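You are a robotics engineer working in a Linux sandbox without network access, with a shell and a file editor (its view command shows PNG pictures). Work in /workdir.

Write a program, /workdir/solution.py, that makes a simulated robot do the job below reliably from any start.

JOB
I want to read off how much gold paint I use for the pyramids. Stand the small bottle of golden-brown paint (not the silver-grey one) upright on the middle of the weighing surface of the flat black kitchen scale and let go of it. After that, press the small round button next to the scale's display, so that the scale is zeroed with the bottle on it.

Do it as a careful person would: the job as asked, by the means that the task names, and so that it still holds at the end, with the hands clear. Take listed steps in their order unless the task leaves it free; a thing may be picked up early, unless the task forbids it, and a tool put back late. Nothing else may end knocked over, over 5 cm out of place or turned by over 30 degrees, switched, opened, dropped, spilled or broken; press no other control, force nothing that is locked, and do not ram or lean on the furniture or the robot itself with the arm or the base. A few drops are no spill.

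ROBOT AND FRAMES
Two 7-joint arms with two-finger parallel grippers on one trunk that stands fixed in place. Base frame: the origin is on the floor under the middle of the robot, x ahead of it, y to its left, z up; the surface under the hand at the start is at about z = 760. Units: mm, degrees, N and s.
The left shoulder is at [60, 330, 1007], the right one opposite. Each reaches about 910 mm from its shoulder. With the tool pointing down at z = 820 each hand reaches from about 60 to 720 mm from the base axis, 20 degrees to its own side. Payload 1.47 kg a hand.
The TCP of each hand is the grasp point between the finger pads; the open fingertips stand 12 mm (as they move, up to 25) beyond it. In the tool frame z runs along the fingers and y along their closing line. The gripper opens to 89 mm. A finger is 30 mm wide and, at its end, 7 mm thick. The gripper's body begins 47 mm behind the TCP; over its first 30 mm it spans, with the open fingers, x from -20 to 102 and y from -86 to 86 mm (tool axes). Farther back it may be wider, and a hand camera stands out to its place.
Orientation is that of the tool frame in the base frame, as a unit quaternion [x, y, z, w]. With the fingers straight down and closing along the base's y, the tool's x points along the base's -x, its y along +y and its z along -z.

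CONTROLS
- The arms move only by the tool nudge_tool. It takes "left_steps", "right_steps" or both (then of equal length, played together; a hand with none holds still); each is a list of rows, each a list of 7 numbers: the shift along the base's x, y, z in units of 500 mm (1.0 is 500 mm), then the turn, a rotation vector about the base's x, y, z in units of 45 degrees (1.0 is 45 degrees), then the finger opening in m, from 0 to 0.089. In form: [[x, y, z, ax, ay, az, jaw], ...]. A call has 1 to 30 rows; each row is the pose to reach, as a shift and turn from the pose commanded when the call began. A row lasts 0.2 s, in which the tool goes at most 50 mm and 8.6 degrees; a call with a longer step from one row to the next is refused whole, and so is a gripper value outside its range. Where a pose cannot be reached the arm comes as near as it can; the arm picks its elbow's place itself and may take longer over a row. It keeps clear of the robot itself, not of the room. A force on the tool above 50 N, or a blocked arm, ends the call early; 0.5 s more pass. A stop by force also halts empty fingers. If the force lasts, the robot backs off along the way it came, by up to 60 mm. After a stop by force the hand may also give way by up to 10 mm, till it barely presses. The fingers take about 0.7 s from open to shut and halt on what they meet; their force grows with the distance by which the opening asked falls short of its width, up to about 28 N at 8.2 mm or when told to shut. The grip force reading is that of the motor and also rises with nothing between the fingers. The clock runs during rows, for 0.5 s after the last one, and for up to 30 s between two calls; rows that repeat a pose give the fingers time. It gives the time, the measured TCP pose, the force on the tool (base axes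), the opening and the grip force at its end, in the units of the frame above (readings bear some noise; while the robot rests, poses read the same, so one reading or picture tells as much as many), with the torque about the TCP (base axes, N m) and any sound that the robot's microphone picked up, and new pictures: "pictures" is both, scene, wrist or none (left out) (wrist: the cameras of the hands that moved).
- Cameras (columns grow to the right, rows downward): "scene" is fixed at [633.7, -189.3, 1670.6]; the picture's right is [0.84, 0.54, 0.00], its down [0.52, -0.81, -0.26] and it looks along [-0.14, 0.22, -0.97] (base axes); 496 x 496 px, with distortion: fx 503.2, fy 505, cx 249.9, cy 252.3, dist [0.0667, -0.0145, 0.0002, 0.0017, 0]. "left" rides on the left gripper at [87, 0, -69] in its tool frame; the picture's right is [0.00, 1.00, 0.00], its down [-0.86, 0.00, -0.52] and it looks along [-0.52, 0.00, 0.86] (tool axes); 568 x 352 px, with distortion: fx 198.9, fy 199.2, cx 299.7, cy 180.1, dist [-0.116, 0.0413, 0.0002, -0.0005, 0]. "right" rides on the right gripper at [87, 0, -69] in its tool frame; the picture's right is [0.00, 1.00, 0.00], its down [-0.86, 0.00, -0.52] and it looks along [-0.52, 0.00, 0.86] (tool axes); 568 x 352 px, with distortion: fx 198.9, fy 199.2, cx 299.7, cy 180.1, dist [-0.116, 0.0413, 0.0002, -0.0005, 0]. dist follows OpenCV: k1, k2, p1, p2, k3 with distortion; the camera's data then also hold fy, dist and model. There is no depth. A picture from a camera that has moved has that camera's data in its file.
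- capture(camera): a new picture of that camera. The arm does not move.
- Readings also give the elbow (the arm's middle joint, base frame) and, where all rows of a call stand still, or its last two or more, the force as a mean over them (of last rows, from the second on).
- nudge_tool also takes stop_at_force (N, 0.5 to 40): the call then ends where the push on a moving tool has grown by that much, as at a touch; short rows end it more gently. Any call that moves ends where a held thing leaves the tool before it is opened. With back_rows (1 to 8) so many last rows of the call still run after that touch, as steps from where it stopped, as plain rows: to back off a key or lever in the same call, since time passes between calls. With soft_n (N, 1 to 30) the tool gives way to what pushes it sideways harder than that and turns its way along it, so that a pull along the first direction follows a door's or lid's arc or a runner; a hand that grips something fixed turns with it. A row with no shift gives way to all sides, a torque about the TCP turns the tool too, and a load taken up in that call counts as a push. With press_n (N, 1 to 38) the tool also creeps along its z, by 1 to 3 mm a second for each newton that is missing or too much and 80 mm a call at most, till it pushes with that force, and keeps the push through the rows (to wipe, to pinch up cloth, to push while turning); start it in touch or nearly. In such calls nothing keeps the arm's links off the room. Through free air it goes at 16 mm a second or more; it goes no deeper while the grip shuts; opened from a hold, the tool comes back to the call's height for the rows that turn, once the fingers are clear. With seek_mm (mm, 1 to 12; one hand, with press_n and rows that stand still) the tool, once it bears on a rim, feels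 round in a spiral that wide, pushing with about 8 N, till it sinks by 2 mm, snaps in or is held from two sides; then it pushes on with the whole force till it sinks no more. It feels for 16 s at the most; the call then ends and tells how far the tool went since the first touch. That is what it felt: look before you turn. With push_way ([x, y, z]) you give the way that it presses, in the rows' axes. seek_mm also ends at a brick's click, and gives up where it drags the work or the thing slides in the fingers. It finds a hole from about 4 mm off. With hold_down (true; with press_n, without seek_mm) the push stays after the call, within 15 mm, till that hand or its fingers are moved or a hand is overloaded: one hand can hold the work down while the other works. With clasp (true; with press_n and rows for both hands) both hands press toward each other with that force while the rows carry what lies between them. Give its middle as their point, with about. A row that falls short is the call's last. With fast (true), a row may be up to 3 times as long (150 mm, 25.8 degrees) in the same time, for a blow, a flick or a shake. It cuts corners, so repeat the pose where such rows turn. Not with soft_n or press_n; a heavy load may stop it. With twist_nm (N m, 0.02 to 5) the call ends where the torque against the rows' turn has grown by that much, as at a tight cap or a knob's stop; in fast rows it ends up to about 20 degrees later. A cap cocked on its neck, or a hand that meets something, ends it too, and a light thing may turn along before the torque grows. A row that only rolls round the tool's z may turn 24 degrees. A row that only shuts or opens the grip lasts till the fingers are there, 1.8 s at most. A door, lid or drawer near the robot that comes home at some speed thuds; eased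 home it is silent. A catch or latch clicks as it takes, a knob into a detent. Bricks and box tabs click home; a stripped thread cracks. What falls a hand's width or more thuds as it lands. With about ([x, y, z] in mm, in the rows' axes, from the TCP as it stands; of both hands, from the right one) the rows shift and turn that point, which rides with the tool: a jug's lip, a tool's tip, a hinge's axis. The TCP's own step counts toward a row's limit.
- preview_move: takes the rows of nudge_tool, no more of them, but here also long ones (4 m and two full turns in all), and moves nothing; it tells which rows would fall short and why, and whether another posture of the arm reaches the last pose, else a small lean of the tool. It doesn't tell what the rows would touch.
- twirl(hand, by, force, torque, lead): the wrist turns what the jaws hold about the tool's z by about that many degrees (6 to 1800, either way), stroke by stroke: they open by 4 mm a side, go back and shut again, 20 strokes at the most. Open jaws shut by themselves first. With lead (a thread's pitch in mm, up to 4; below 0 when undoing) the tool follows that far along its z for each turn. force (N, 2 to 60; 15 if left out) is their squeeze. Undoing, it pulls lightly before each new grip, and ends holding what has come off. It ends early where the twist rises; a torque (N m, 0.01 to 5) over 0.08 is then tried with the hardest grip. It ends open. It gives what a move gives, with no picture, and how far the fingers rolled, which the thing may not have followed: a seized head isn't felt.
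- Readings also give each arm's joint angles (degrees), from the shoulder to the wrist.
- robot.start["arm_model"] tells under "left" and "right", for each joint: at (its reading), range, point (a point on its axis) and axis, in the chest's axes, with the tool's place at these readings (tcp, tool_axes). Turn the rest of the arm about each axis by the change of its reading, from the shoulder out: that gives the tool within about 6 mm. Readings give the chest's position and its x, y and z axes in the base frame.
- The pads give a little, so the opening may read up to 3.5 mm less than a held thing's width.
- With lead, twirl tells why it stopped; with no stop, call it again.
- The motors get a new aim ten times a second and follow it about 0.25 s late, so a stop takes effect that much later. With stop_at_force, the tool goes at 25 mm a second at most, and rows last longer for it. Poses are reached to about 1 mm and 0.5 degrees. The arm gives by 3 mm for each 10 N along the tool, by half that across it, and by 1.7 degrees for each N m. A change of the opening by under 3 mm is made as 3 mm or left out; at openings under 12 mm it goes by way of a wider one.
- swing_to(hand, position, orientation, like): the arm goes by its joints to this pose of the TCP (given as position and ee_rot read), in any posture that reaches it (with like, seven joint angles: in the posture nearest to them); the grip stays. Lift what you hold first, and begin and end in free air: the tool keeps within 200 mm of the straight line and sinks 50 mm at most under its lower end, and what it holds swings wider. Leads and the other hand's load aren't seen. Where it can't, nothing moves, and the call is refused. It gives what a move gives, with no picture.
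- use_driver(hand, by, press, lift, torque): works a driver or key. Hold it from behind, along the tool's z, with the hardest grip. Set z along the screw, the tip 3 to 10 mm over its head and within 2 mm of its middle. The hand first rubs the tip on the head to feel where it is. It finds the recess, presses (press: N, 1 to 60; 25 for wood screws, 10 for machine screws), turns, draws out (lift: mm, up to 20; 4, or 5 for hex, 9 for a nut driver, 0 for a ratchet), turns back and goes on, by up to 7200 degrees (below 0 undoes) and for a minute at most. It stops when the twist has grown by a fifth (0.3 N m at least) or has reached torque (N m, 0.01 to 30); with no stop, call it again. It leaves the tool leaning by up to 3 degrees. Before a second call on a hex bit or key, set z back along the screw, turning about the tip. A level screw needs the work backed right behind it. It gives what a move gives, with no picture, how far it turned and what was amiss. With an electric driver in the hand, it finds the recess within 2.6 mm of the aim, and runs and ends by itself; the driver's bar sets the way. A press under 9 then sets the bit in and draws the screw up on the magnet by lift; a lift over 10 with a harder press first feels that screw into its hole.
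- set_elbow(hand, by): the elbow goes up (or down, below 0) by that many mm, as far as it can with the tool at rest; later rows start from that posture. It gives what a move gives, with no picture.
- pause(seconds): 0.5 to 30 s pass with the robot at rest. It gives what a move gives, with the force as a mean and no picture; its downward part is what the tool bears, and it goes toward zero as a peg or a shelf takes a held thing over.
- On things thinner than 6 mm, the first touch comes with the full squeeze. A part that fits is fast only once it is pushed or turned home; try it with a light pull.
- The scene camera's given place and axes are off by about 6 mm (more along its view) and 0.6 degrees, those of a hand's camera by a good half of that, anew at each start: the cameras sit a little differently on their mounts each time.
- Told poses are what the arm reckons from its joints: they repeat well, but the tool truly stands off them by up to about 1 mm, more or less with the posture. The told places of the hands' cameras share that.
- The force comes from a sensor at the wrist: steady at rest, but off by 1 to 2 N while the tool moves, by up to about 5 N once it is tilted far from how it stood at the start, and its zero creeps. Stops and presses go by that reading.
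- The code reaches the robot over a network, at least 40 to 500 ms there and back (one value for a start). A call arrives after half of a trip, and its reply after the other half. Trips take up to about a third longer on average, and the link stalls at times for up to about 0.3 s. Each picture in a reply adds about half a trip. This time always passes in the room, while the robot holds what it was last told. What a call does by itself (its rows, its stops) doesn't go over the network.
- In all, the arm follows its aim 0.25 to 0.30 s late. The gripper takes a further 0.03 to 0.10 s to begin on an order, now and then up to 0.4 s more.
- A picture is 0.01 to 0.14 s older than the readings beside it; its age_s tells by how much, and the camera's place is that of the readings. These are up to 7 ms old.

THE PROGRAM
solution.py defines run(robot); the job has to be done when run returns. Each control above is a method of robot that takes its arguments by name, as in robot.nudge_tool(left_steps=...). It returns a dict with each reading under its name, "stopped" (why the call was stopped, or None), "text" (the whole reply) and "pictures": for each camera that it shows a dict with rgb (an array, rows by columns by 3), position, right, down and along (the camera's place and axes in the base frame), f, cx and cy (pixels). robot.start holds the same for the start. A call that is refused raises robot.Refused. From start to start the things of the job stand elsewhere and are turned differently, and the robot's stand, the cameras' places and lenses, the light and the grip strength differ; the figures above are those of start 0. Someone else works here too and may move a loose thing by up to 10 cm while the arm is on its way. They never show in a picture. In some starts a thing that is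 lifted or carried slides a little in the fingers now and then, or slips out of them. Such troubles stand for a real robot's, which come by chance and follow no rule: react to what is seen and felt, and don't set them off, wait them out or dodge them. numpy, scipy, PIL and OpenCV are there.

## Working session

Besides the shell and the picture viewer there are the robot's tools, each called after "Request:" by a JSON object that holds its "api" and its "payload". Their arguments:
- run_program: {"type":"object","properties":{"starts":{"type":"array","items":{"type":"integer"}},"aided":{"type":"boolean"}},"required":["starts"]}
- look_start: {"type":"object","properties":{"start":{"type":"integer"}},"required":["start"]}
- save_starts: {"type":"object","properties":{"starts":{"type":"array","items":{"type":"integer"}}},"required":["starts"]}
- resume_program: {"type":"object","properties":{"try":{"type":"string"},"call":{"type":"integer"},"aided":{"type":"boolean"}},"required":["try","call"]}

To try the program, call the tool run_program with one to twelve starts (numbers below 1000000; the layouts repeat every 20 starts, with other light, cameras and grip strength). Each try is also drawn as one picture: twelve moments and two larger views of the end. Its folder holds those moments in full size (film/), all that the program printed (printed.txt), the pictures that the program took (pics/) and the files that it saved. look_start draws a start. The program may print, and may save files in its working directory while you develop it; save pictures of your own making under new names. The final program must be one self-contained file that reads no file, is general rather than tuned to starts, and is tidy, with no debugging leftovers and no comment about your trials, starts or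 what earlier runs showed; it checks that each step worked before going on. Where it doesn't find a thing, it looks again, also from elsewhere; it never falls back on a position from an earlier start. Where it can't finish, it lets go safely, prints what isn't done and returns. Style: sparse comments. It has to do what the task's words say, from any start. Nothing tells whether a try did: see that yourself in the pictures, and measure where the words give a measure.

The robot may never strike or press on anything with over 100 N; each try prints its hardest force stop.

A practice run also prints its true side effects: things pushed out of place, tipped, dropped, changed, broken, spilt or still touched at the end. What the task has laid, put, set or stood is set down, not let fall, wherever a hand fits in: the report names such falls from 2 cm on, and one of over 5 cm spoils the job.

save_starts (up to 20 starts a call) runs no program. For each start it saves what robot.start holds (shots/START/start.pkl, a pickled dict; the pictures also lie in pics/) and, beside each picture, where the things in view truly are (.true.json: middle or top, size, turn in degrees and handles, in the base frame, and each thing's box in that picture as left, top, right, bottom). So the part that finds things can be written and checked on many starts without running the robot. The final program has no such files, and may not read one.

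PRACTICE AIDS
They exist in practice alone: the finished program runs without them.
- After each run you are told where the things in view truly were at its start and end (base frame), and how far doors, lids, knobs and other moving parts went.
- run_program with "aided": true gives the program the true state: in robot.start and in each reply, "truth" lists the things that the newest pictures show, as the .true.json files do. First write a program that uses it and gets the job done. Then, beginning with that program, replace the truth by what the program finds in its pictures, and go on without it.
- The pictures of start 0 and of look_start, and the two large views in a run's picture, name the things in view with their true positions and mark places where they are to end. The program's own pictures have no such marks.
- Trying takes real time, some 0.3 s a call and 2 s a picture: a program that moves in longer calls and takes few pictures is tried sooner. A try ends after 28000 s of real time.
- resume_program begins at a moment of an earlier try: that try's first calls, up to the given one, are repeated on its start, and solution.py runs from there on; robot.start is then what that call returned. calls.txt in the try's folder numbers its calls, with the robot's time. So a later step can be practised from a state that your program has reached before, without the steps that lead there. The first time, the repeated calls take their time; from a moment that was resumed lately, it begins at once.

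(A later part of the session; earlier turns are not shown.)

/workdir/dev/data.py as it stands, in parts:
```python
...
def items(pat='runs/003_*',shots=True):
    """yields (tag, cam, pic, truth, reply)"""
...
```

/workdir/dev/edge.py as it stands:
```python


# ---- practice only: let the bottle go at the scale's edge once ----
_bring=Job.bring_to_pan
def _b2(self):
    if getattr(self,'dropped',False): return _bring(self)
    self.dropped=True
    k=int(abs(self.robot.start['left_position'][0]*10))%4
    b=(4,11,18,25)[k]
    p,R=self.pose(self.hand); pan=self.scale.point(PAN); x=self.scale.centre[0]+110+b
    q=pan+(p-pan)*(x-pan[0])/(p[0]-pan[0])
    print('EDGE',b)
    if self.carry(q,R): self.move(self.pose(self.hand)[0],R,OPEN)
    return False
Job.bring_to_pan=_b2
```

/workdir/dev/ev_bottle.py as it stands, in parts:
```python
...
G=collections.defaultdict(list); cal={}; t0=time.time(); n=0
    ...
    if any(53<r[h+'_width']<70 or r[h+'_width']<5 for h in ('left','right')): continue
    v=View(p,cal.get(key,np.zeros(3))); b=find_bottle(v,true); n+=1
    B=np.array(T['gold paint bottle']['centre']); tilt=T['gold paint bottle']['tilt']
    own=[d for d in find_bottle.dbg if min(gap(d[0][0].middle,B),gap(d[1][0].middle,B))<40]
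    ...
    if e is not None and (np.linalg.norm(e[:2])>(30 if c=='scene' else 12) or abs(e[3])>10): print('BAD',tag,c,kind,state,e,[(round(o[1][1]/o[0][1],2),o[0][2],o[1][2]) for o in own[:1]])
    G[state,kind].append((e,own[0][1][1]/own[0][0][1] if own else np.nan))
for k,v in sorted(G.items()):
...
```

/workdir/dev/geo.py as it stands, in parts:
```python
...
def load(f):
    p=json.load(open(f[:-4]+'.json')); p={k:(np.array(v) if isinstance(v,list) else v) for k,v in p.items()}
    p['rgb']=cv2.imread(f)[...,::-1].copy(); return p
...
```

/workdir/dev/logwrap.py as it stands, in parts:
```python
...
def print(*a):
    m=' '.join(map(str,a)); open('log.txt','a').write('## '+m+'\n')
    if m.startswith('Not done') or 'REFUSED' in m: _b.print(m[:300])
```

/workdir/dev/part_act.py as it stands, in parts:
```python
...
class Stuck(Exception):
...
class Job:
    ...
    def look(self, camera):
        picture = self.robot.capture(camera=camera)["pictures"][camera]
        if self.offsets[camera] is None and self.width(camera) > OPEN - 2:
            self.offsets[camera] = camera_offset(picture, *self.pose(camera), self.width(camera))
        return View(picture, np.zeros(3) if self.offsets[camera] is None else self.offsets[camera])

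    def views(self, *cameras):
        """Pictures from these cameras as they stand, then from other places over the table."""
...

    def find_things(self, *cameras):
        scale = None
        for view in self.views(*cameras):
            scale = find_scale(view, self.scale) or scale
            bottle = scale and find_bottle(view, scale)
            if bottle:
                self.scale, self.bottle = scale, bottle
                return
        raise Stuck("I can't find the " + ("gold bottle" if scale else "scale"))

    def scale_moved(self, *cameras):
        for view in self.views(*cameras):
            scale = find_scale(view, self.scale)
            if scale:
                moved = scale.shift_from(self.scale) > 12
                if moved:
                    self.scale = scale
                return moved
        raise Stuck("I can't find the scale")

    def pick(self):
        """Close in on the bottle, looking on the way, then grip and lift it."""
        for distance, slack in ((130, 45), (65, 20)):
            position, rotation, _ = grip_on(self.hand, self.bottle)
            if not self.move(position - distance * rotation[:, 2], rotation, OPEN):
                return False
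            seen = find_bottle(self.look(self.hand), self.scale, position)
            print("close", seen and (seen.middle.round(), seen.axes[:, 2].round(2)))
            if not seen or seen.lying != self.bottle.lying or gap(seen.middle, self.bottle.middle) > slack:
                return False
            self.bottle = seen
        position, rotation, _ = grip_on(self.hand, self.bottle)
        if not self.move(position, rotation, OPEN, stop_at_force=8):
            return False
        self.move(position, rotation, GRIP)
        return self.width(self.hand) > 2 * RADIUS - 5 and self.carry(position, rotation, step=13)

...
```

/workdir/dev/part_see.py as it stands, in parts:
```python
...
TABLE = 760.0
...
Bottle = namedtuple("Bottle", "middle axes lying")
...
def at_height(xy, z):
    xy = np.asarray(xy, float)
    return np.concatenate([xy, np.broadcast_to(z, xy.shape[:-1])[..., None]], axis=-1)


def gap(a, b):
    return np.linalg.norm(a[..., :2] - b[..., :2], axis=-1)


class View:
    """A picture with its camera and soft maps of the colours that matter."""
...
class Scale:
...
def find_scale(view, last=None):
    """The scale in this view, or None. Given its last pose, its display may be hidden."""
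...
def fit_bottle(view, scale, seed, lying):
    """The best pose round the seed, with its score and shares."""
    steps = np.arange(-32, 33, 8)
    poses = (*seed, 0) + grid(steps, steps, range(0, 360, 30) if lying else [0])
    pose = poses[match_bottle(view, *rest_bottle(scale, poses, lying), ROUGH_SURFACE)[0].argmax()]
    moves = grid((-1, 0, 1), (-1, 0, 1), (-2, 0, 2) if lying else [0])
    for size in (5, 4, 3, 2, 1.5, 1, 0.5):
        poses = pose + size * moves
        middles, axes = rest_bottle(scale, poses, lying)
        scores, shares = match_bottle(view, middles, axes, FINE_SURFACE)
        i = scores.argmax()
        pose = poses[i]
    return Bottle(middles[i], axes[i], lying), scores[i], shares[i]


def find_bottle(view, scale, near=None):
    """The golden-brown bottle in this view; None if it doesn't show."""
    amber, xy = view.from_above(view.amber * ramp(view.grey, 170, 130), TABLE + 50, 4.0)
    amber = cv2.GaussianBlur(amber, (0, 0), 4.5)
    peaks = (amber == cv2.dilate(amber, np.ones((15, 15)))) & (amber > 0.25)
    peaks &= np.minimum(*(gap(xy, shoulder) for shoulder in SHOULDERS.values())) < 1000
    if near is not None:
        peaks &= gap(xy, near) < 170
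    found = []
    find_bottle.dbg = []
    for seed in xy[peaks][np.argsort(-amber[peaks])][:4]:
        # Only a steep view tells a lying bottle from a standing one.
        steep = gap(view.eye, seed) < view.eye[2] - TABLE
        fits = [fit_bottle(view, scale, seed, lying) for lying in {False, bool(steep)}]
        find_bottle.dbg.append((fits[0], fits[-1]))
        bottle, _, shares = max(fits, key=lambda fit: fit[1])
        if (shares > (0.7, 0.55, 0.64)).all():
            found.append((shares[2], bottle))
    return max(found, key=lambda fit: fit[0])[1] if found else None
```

View /workdir/dev/sheet.png

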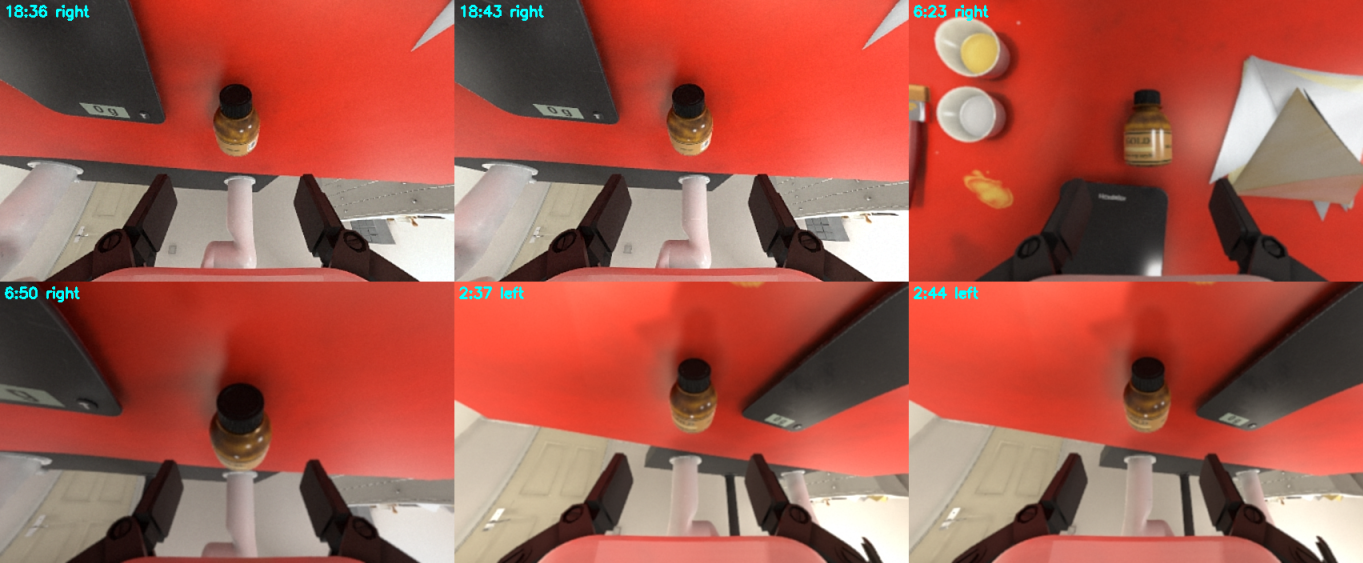

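```bash
cd /workdir && python3 - <<'EOF'
s=open('dev/part_see.py').read()
s=s.replace('def find_bottle(view, scale, near=None):','def find_bottle(view, scale, last=None):')
s=s.replace('''    if near is not None:
        peaks &= gap(xy, near) < 170
''','''    if last:
        peaks &= gap(xy, last.middle) < 170
''')
s=s.replace('''        # Only a steep view tells a lying bottle from a standing one.
        steep = gap(view.eye, seed) < view.eye[2] - TABLE
        fits = [fit_bottle(view, scale, seed, lying) for lying in {False, bool(steep)}]
''','''        # From afar, only a steep view tells a lying bottle from a standing one.
        telling = last or gap(view.eye, seed) < view.eye[2] - TABLE
        fits = [fit_bottle(view, scale, seed, lying) for lying in ((False, True) if telling else (False,))]
''')
open('dev/part_see.py','w').write(s)
e=open('dev/ev_bottle.py').read()
e=e.replace("b=find_bottle(v,true); n+=1\n    B=np.array(T['gold paint bottle']['centre']);","B=np.array(T['gold paint bottle']['centre']); b=find_bottle(v,true,Bottle(B,None,0) if np.linalg.norm(v.eye-B)<260 else None); n+=1\n   ")
e=e.replace("    G[state,kind]","    if b is None and own and (kind=='close' or (state!='table' and kind=='scene')): print('MISS',tag,c,state,own[0][0][2],own[0][1][2],round(own[0][1][1]/own[0][0][1],2))\n    if own and state=='lying' and kind=='close': S.append(own[0][1][2])\n    G[state,kind]").replace("n=0\n","n=0; S=[]\n",1)
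e+="if S: print('lying close shares',np.percentile(S,[0,50],axis=0))\n"
open('dev/ev_bottle.py','w').write(e)
EOF
python3 dev/ev_bottle.py 'runs/007_*' 2>&1 | grep -v -i warn | tail -32
```

```text
MISS 007_start6:23 right lying [0.96 0.   0.09] [0.72 0.   0.44] 7.43
('lean', 'close') 2 / 2 med [-0.84  0.5  -1.2  -2.58] sd [0.32 0.   0.05 0.24] lying/standing [0.47 0.59 0.68 0.7 ]
('lean', 'hand') 1 / 1 med [-0.84  0.   -1.2  -2.58] sd [0. 0. 0. 0.] lying/standing [0.95 0.95 0.95 0.95]
('lying', 'close') 45 / 46 med [-4.  -1.5  0.   0. ] sd [1.52 0.93 0.   0.  ] lying/standing [-48.41   2.7    6.18  54.42]
('lying', 'hand') 1 / 39 med [ 3. -3.  0. -0.] sd [0. 0. 0. 0.] lying/standing [-402.1     1.01   23.78   84.19]
('lying', 'scene') 38 / 38 med [-19.   -5.5   0.    0. ] sd [6.82 7.34 0.   0.  ] lying/standing [2.22 2.72 3.06 3.98]
('scale', 'hand') 4 / 4 med [ 2.25  0.25 -2.    0.  ] sd [0.89 0.74 0.   0.  ] lying/standing [0.54 0.56 0.57 0.58]
('table', 'close') 12 / 12 med [-0.5  0.  -2.   0. ] sd [1.49 0.87 0.   0.  ] lying/standing [0.27 0.53 0.64 0.72]
('table', 'hand') 5 / 6 med [-1.  0. -2.  0.] sd [2.27 1.32 0.   0.  ] lying/standing [0.7  0.89 1.   1.  ]
('table', 'scene') 6 / 6 med [-10.  -2.  -2.   0.] sd [6.31 4.94 0.   0.  ] lying/standing [-0.01  0.05  0.35  0.47]
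0.27022792456986067
lying close shares [[0.72 0.   0.44]
 [0.92 0.99 0.88]]
```

```bash
cd /workdir && cat > dev/one.py <<'EOF'
import sys,pickle; sys.path.insert(0,'dev')
from part_see import *
np.set_printoptions(precision=2,suppress=True,linewidth=200)
d,n=sys.argv[1].split(':'); T={}
for r in pickle.load(open(d+'/rec.pkl','rb')):
    T.update(r['truth'])
    if r['n']==int(n): break
(c,p),=r['reply']['pictures'].items(); v=View(p,np.zeros(3))
t=T['kitchen scale']; sc=Scale(t['centre'][:2],t['yaw']+90); B=np.array(T['gold paint bottle']['centre']); print(B,v.eye)
print(find_bottle(v,sc,Bottle(B,None,0)))
for f in find_bottle.dbg: print([(x[0].middle,x[0].axes[:,2],x[2]) for x in f])
print(find_scale(v,sc),find_scale.dbg)
cv2.imwrite('dev/z.png',np.hstack([p['rgb'][...,::-1],(255*np.dstack([v.black,v.amber,v.table])).astype(np.uint8)]))
EOF
python3 dev/one.py runs/007_start6:23
```

```text
[753. -46. 792.] [ 735.6  -50.  1013.6]
Bottle(middle=array([749. , -48.5, 792. ]), axes=array([[ 0.01, -0.09,  1.  ],
       [-0.09,  0.99,  0.09],
       [-1.  , -0.09,  0.  ]]), lying=True)
[(array([736. , -50.5, 805. ]), array([0., 0., 1.]), array([0.96, 0.  , 0.1 ])), (array([749. , -48.5, 792. ]), array([1.  , 0.09, 0.  ]), array([0.9 , 0.99, 0.74]))]
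None [0.48 0.61 0.62]
```

View /workdir/dev/z.png

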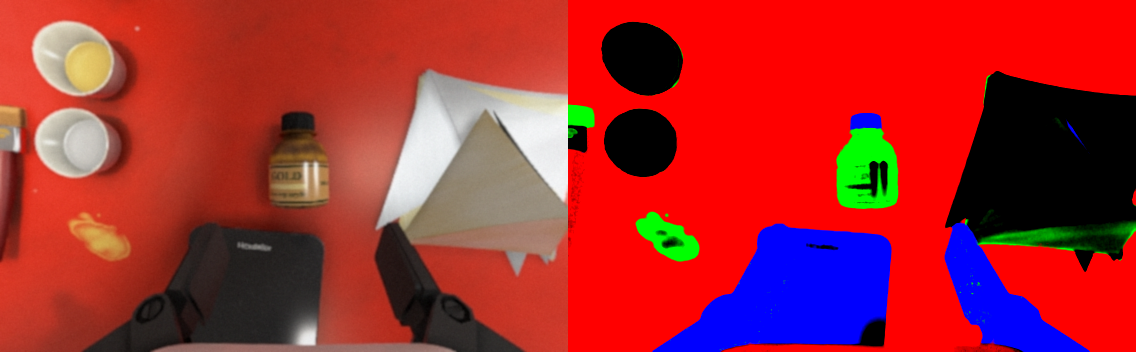

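```bash
cd /workdir && python3 - <<'EOF'
s=open('dev/part_see.py').read()
s=s.replace('range(0, 360, 30) if lying','range(0, 360, 12) if lying')
open('dev/part_see.py','w').write(s)
a=open('dev/part_act.py').read()
i=a.index('    def find_things'); j=a.index('    def scale_moved')
a=a[:i]+'''    def find_things(self, *cameras):
        first = None
        for view in self.views(*cameras):
            scale = find_scale(view, self.scale) or first
            first = first or scale
            bottle = scale and find_bottle(view, scale)
            if bottle:
                # A later camera is off by as much for the bottle as for the scale.
                error = at_height(scale.centre - first.centre, 0.0)
                self.scale, self.bottle = first, bottle._replace(middle=bottle.middle - error)
                return
        raise Stuck("I can't find the " + ("gold bottle" if first else "scale"))

'''+a[j:]
a=a.replace('find_bottle(self.look(self.hand), self.scale, position)','find_bottle(self.look(self.hand), self.scale, self.bottle)')
open('dev/part_act.py','w').write(a)
EOF
python3 dev/ev_bottle.py 'runs/007_*' 2>&1 | grep -v -i warn | grep 'BAD\|MISS\|^lying\|^0'; cat dev/part_see.py dev/part_act.py dev/edge.py dev/logwrap.py > solution.py
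```

```text
0.4051683692189006
lying close shares [[0.82 0.92 0.67]
```

Request:
{"api": "run_program", "payload": {"starts": [6,18,2], "aided": true}}

```text
start 6: the program ran to its end; ended at 155 s after 94 calls; force stops 0; side effects: none; picture: runs/008_start6/film.png
truly, at the start (base frame, mm): gold paint bottle middle [874.0, 109.0, 807.0], turned 107.0 degrees; kitchen scale pan top [578.0, 0.0, 778.0], turned -90.0 degrees; kitchen scale tare button middle [474.0, -55.0, 779.0], slid to -0.0 (shut 0.0, open 2.0); kitchen scale middle [560.0, 0.0, 769.0], turned -90.0 degrees; folded gold pyramid middle [724.0, -292.0, 792.0], its own corners [[847.0, -300.0, 767.0], [847.0, -291.0, 767.0], [661.0, -182.0, 762.0], [655.0, -398.0, 762.0]], 73% lying open
truly, at the end (base frame, mm): gold paint bottle middle [582.0, -3.0, 825.0], turned 70.0 degrees; kitchen scale tare button middle [474.0, -55.0, 779.0], slid to -0.0 (shut 0.0, open 2.0); gold paint cap middle [582.0, -3.0, 867.0], turned 70.0 degrees; kitchen scale middle [560.0, 0.0, 769.0], turned -90.0 degrees; wide flat brush middle [701.0, 330.0, 767.0], turned 2.0 degrees; medium flat brush middle [706.0, 389.0, 766.0], turned -2.0 degrees; dish of silver paint middle [760.0, 230.0, 774.0], turned -90.0 degrees; narrow flat brush middle [696.0, 443.0, 766.0], turned 4.0 degrees; folded gold pyramid middle [724.0, -292.0, 792.0], its own corners [[847.0, -300.0, 767.0], [847.0, -291.0, 767.0], [661.0, -182.0, 762.0], [655.0, -398.0, 762.0]], 73% lying open; top silver blank middle [777.0, -289.0, 764.0], its own corners [[676.0, -151.0, 764.0], [622.0, -360.0, 761.0], [834.0, -414.0, 767.0], [892.0, -209.0, 766.0]], 100% lying open; dish of gold paint middle [860.0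, 230.0, 774.0], turned -90.0 degrees; gold pyramid blank middle [785.0, -299.0, 763.0], its own corners [[650.0, -179.0, 762.0], [652.0, -392.0, 762.0], [863.0, -415.0, 764.0], [884.0, -201.0, 765.0]], 100% lying open; gold pyramid blank middle [784.0, -303.0, 761.0], its own corners [[654.0, -182.0, 761.0], [646.0, -402.0, 761.0], [865.0, -420.0, 762.0], [884.0, -199.0, 762.0]], 100% lying open; silver pyramid blank middle [785.0, -306.0, 761.0], its own corners [[653.0, -184.0, 760.0], [649.0, -406.0, 760.0], [862.0, -422.0, 762.0], [889.0, -204.0, 761.0]], 100% lying open; silver pyramid blank middle [787.0, -303.0, 762.0], its own corners [[658.0, -182.0, 761.0], [642.0, -395.0, 762.0], [869.0, -418.0, 764.0], [891.0, -207.0, 764.0]], 100% lying open; silver pyramid blank middle [788.0, -305.0, 762.0], its own corners [[656.0, -184.0, 761.0], [648.0, -399.0, 761.0], [868.0, -420.0, 763.0], [892.0, -207.0, 763.0]], 100% lying open
truly, parts that move: kitchen scale tare button slides from 0 (shut) to 2 (open) mm: -0 at the start, -0 to 1.4 on the way, -0 at the end

start 18: the program ran to its end; ended at 158 s after 88 calls; force stops 0; side effects: none; picture: runs/008_start18/film.png
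truly, at the start (base frame, mm): gold paint bottle middle [794.0, -83.0, 807.0], turned 177.0 degrees; kitchen scale pan top [578.0, -50.0, 778.0], turned -90.0 degrees; kitchen scale tare button middle [474.0, -105.0, 779.0], slid to -0.0 (shut 0.0, open 2.0); kitchen scale middle [560.0, -50.0, 769.0], turned -90.0 degrees; dish of silver paint middle [760.0, 180.0, 774.0], turned -90.0 degrees; wide flat brush middle [701.0, 280.0, 767.0], turned 2.0 degrees; gold paint cap middle [794.0, -83.0, 849.0], turned 177.0 degrees; medium flat brush middle [706.0, 339.0, 766.0], turned -2.0 degrees; folded gold pyramid middle [724.0, -342.0, 792.0], its own corners [[847.0, -350.0, 767.0], [847.0, -341.0, 767.0], [661.0, -232.0, 762.0], [655.0, -448.0, 762.0]], 73% lying open; narrow flat brush middle [696.0, 393.0, 766.0], turned 4.0 degrees
truly, at the end (base frame, mm): gold paint bottle middle [581.0, -50.0, 825.0], turned -113.0 degrees; kitchen scale pan top [578.0, -50.0, 778.0], turned -90.0 degrees; kitchen scale tare button middle [474.0, -105.0, 779.0], slid to -0.0 (shut 0.0, open 2.0); gold paint cap middle [581.0, -50.0, 867.0], turned -113.0 degrees; kitchen scale middle [560.0, -50.0, 769.0], turned -90.0 degrees; wide flat brush middle [701.0, 280.0, 767.0], turned 2.0 degrees; medium flat brush middle [706.0, 339.0, 766.0], turned -2.0 degrees; dish of silver paint middle [760.0, 180.0, 774.0], turned -90.0 degrees; narrow flat brush middle [696.0, 393.0, 766.0], turned 4.0 degrees; folded gold pyramid middle [724.0, -342.0, 792.0], its own corners [[847.0, -350.0, 767.0], [847.0, -341.0, 767.0], [661.0, -232.0, 762.0], [655.0, -448.0, 762.0]], 73% lying open; dish of gold paint middle [860.0, 180.0, 774.0], turned -90.0 degrees; top silver blank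 middle [777.0, -339.0, 764.0], its own corners [[676.0, -201.0, 764.0], [622.0, -410.0, 761.0], [834.0, -464.0, 767.0], [892.0, -259.0, 766.0]], 100% lying open
truly, parts that move: kitchen scale tare button slides from 0 (shut) to 2 (open) mm: -0 at the start, -0 to 1.6 on the way, -0 at the end

start 2: the program ran to its end; ended at 139 s after 81 calls; force stops 0; side effects: none; picture: runs/008_start2/film.png
truly, at the start (base frame, mm): gold paint bottle middle [943.0, 293.0, 807.0], turned -143.0 degrees; kitchen scale pan top [578.0, 300.0, 778.0], turned -90.0 degrees; kitchen scale tare button middle [474.0, 245.0, 779.0], slid to -0.0 (shut 0.0, open 2.0); folded gold pyramid middle [724.0, 8.0, 792.0], its own corners [[847.0, 0.0, 767.0], [847.0, 9.0, 767.0], [661.0, 118.0, 762.0], [655.0, -98.0, 762.0]], 73% lying open; kitchen scale middle [560.0, 300.0, 769.0], turned -90.0 degrees; top silver blank middle [778.0, 11.0, 764.0], its own corners [[676.0, 149.0, 764.0], [622.0, -60.0, 761.0], [835.0, -113.0, 767.0], [892.0, 91.0, 766.0]], 100% lying open; gold pyramid blank middle [785.0, 1.0, 763.0], its own corners [[650.0, 121.0, 762.0], [652.0, -92.0, 762.0], [863.0, -115.0, 764.0], [884.0, 99.0, 765.0]], 100% lying open; gold pyramid blank middle [784.0, -3.0, 761.0], its own corners [[654.0, 118.0, 761.0], [646.0, -102.0, 761.0], [865.0, -119.0, 762.0], [884.0, 101.0, 762.0]], 100% lying open; silver pyramid blank middle [785.0, -6.0, 761.0], its own corners [[653.0, 116.0, 760.0], [649.0, -105.0, 760.0], [862.0, -122.0, 762.0], [889.0, 96.0, 761.0]], 100% lying open; silver pyramid blank middle [787.0, -3.0, 762.0], its own corners [[658.0, 118.0, 761.0], [642.0, -95.0, 762.0], [869.0, -118.0, 764.0], [891.0, 93.0, 764.0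]], 100% lying open; silver pyramid blank middle [788.0, -5.0, 762.0], its own corners [[656.0, 116.0, 761.0], [648.0, -99.0, 761.0], [868.0, -120.0, 763.0], [892.0, 93.0, 763.0]], 100% lying open; wide flat brush middle [701.0, 630.0, 767.0], turned 2.0 degrees; dish of silver paint middle [760.0, 530.0, 774.0], turned -90.0 degrees; medium flat brush middle [706.0, 689.0, 766.0], turned -2.0 degrees
truly, at the end (base frame, mm): gold paint bottle middle [581.0, 302.0, 825.0], turned -144.0 degrees; kitchen scale pan top [578.0, 300.0, 778.0], turned -90.0 degrees; kitchen scale tare button middle [474.0, 245.0, 779.0], slid to -0.0 (shut 0.0, open 2.0); gold paint cap middle [581.0, 302.0, 867.0], turned -144.0 degrees; kitchen scale middle [560.0, 300.0, 769.0], turned -90.0 degrees; folded gold pyramid middle [724.0, 8.0, 792.0], its own corners [[847.0, 0.0, 767.0], [847.0, 9.0, 767.0], [661.0, 118.0, 762.0], [655.0, -98.0, 762.0]], 73% lying open; top silver blank middle [778.0, 11.0, 764.0], its own corners [[676.0, 149.0, 764.0], [622.0, -60.0, 761.0], [835.0, -113.0, 767.0], [892.0, 91.0, 766.0]], 100% lying open; gold pyramid blank middle [785.0, 1.0, 763.0], its own corners [[650.0, 121.0, 762.0], [652.0, -92.0, 762.0], [863.0, -115.0, 764.0], [884.0, 99.0, 765.0]], 100% lying open; gold pyramid blank middle [784.0, -3.0, 761.0], its own corners [[654.0, 118.0, 761.0], [646.0, -102.0, 761.0], [865.0, -119.0, 762.0], [884.0, 101.0, 762.0]], 100% lying open; silver pyramid blank middle [785.0, -6.0, 761.0], its own corners [[653.0, 116.0, 760.0], [649.0, -105.0, 760.0], [862.0, -122.0, 762.0], [889.0, 96.0, 761.0]], 100% lying open; silver pyramid blank middle [787.0, -3.0, 762.0], its own corners [[658.0, 118.0, 761.0], [642.0, -95.0, 762.0], [869.0, -118.0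, 764.0], [891.0, 93.0, 764.0]], 100% lying open; silver pyramid blank middle [788.0, -5.0, 762.0], its own corners [[656.0, 116.0, 761.0], [648.0, -99.0, 761.0], [868.0, -120.0, 763.0], [892.0, 93.0, 763.0]], 100% lying open; dish of silver paint middle [760.0, 530.0, 774.0], turned -90.0 degrees
truly, parts that move: kitchen scale tare button slides from 0 (shut) to 2 (open) mm: -0 at the start, -0 to 1.6 on the way, -0 at the end
```

```bash
cd /workdir && for d in runs/008_*; do echo $d; grep -a '## [^c]\|close None\|STOP.*\(left the\|short\|reach\)' $d/log.txt | sed -e 's/array//g' | cut -c1-110 | head -14; done; python3 dev/sumr.py 'runs/008_*' | cut -c1-80
```

```text
runs/008_start18
## round right [791. -83. 805.] [ 0. -0.  1.] [560. -50.] -0.0 215.9
## EDGE 4
## round right [740. -84. 792.] [ 1.   -0.07  0.  ] [560. -50.] -0.1 165.4
## round right [ 497. -239.  792.] [ 0.97  0.22 -0.  ] [560. -50.] -0.0 205.9
[41] nudge_tool right t=78.9 p=[512.4, -233.7, 849.8] F=[-0.6, 0.3, -0.3] w=50.0 g=0.1 STOP stopped in row 1 (
## round right [ 505. -226.  792.] [1.   0.09 0.  ] [560. -49.] 0.0 190.5
## round right [570. -54. 823.] [ 0. -0.  1.] [560. -50.] -0.0 8.4
## round right [581. -50. 823.] [-0.  0.  1.] [560. -50.] 0.0 3.2
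## display True [1.0032e+02 5.9000e-01 2.0000e-02 8.6000e-01]
## round right [582. -50. 823.] [-0.  0.  1.] [560. -50.] 0.1 3.3
runs/008_start2
## round left [947. 297. 805.] [0. 0. 1.] [561. 302.] -0.1 368.1
## EDGE 18
## round left [767. 303. 792.] [1. 0. 0.] [560. 302.] -0.1 189.3
## round left [489. 492. 792.] [0.95 0.33 0.  ] [561. 302.] -0.3 210.6
## round left [587. 302. 823.] [ 0. -0.  1.] [560. 302.] -0.3 8.5
## round left [582. 304. 823.] [0. 0. 1.] [560. 302.] -0.1 3.8
## display True [1.0252e+02 4.3000e-01 2.0000e-02 9.1000e-01]
## round left [583. 302. 823.] [0. 0. 1.] [560. 302.] -0.1 4.6
runs/008_start6
## round left [876. 106. 805.] [0. 0. 1.] [563.  -2.] -0.2 315.1
## EDGE 4
## round left [748.  19. 792.] [1.   0.02 0.  ] [563.  -2.] -0.2 168.0
[27] nudge_tool left t=47.9 p=[594.4, 125.1, 850.0] F=[1.1, -0.4, -0.1] w=50.0 g=0.2 STOP stopped in row 10 (l
## round left [634. 127. 792.] [1.   0.09 0.  ] [562.  -2.] -0.3 140.3
## round left [501. 188. 792.] [ 0.96 -0.28  0.  ] [562.  -2.] -0.2 206.0
## round left [588.  -7. 823.] [ 0. -0.  1.] [563.  -2.] -0.2 8.4
## round left [584.  -4. 823.] [ 0. -0.  1.] [563.  -2.] -0.2 4.3
## display True [1.0073e+02 3.6000e-01 2.0000e-02 8.5000e-01]
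## round right [584.  -4. 823.] [ 0. -0.  1.] [560.  -1.] -0.0 5.7
008_start2 n=82 rounds=6 off=4 clicks=1 zero=1/1  [16]tilt 106 [17]tilt 106 [18]
008_start6 n=95 rounds=7 off=5 clicks=1 zero=1/1  [15]tilt 90 [16]tilt 90 [17]ti
008_start18 n=89 rounds=7 off=3 clicks=1 zero=1/1  [13]tilt 90 [14]tilt 90 [15]t
```

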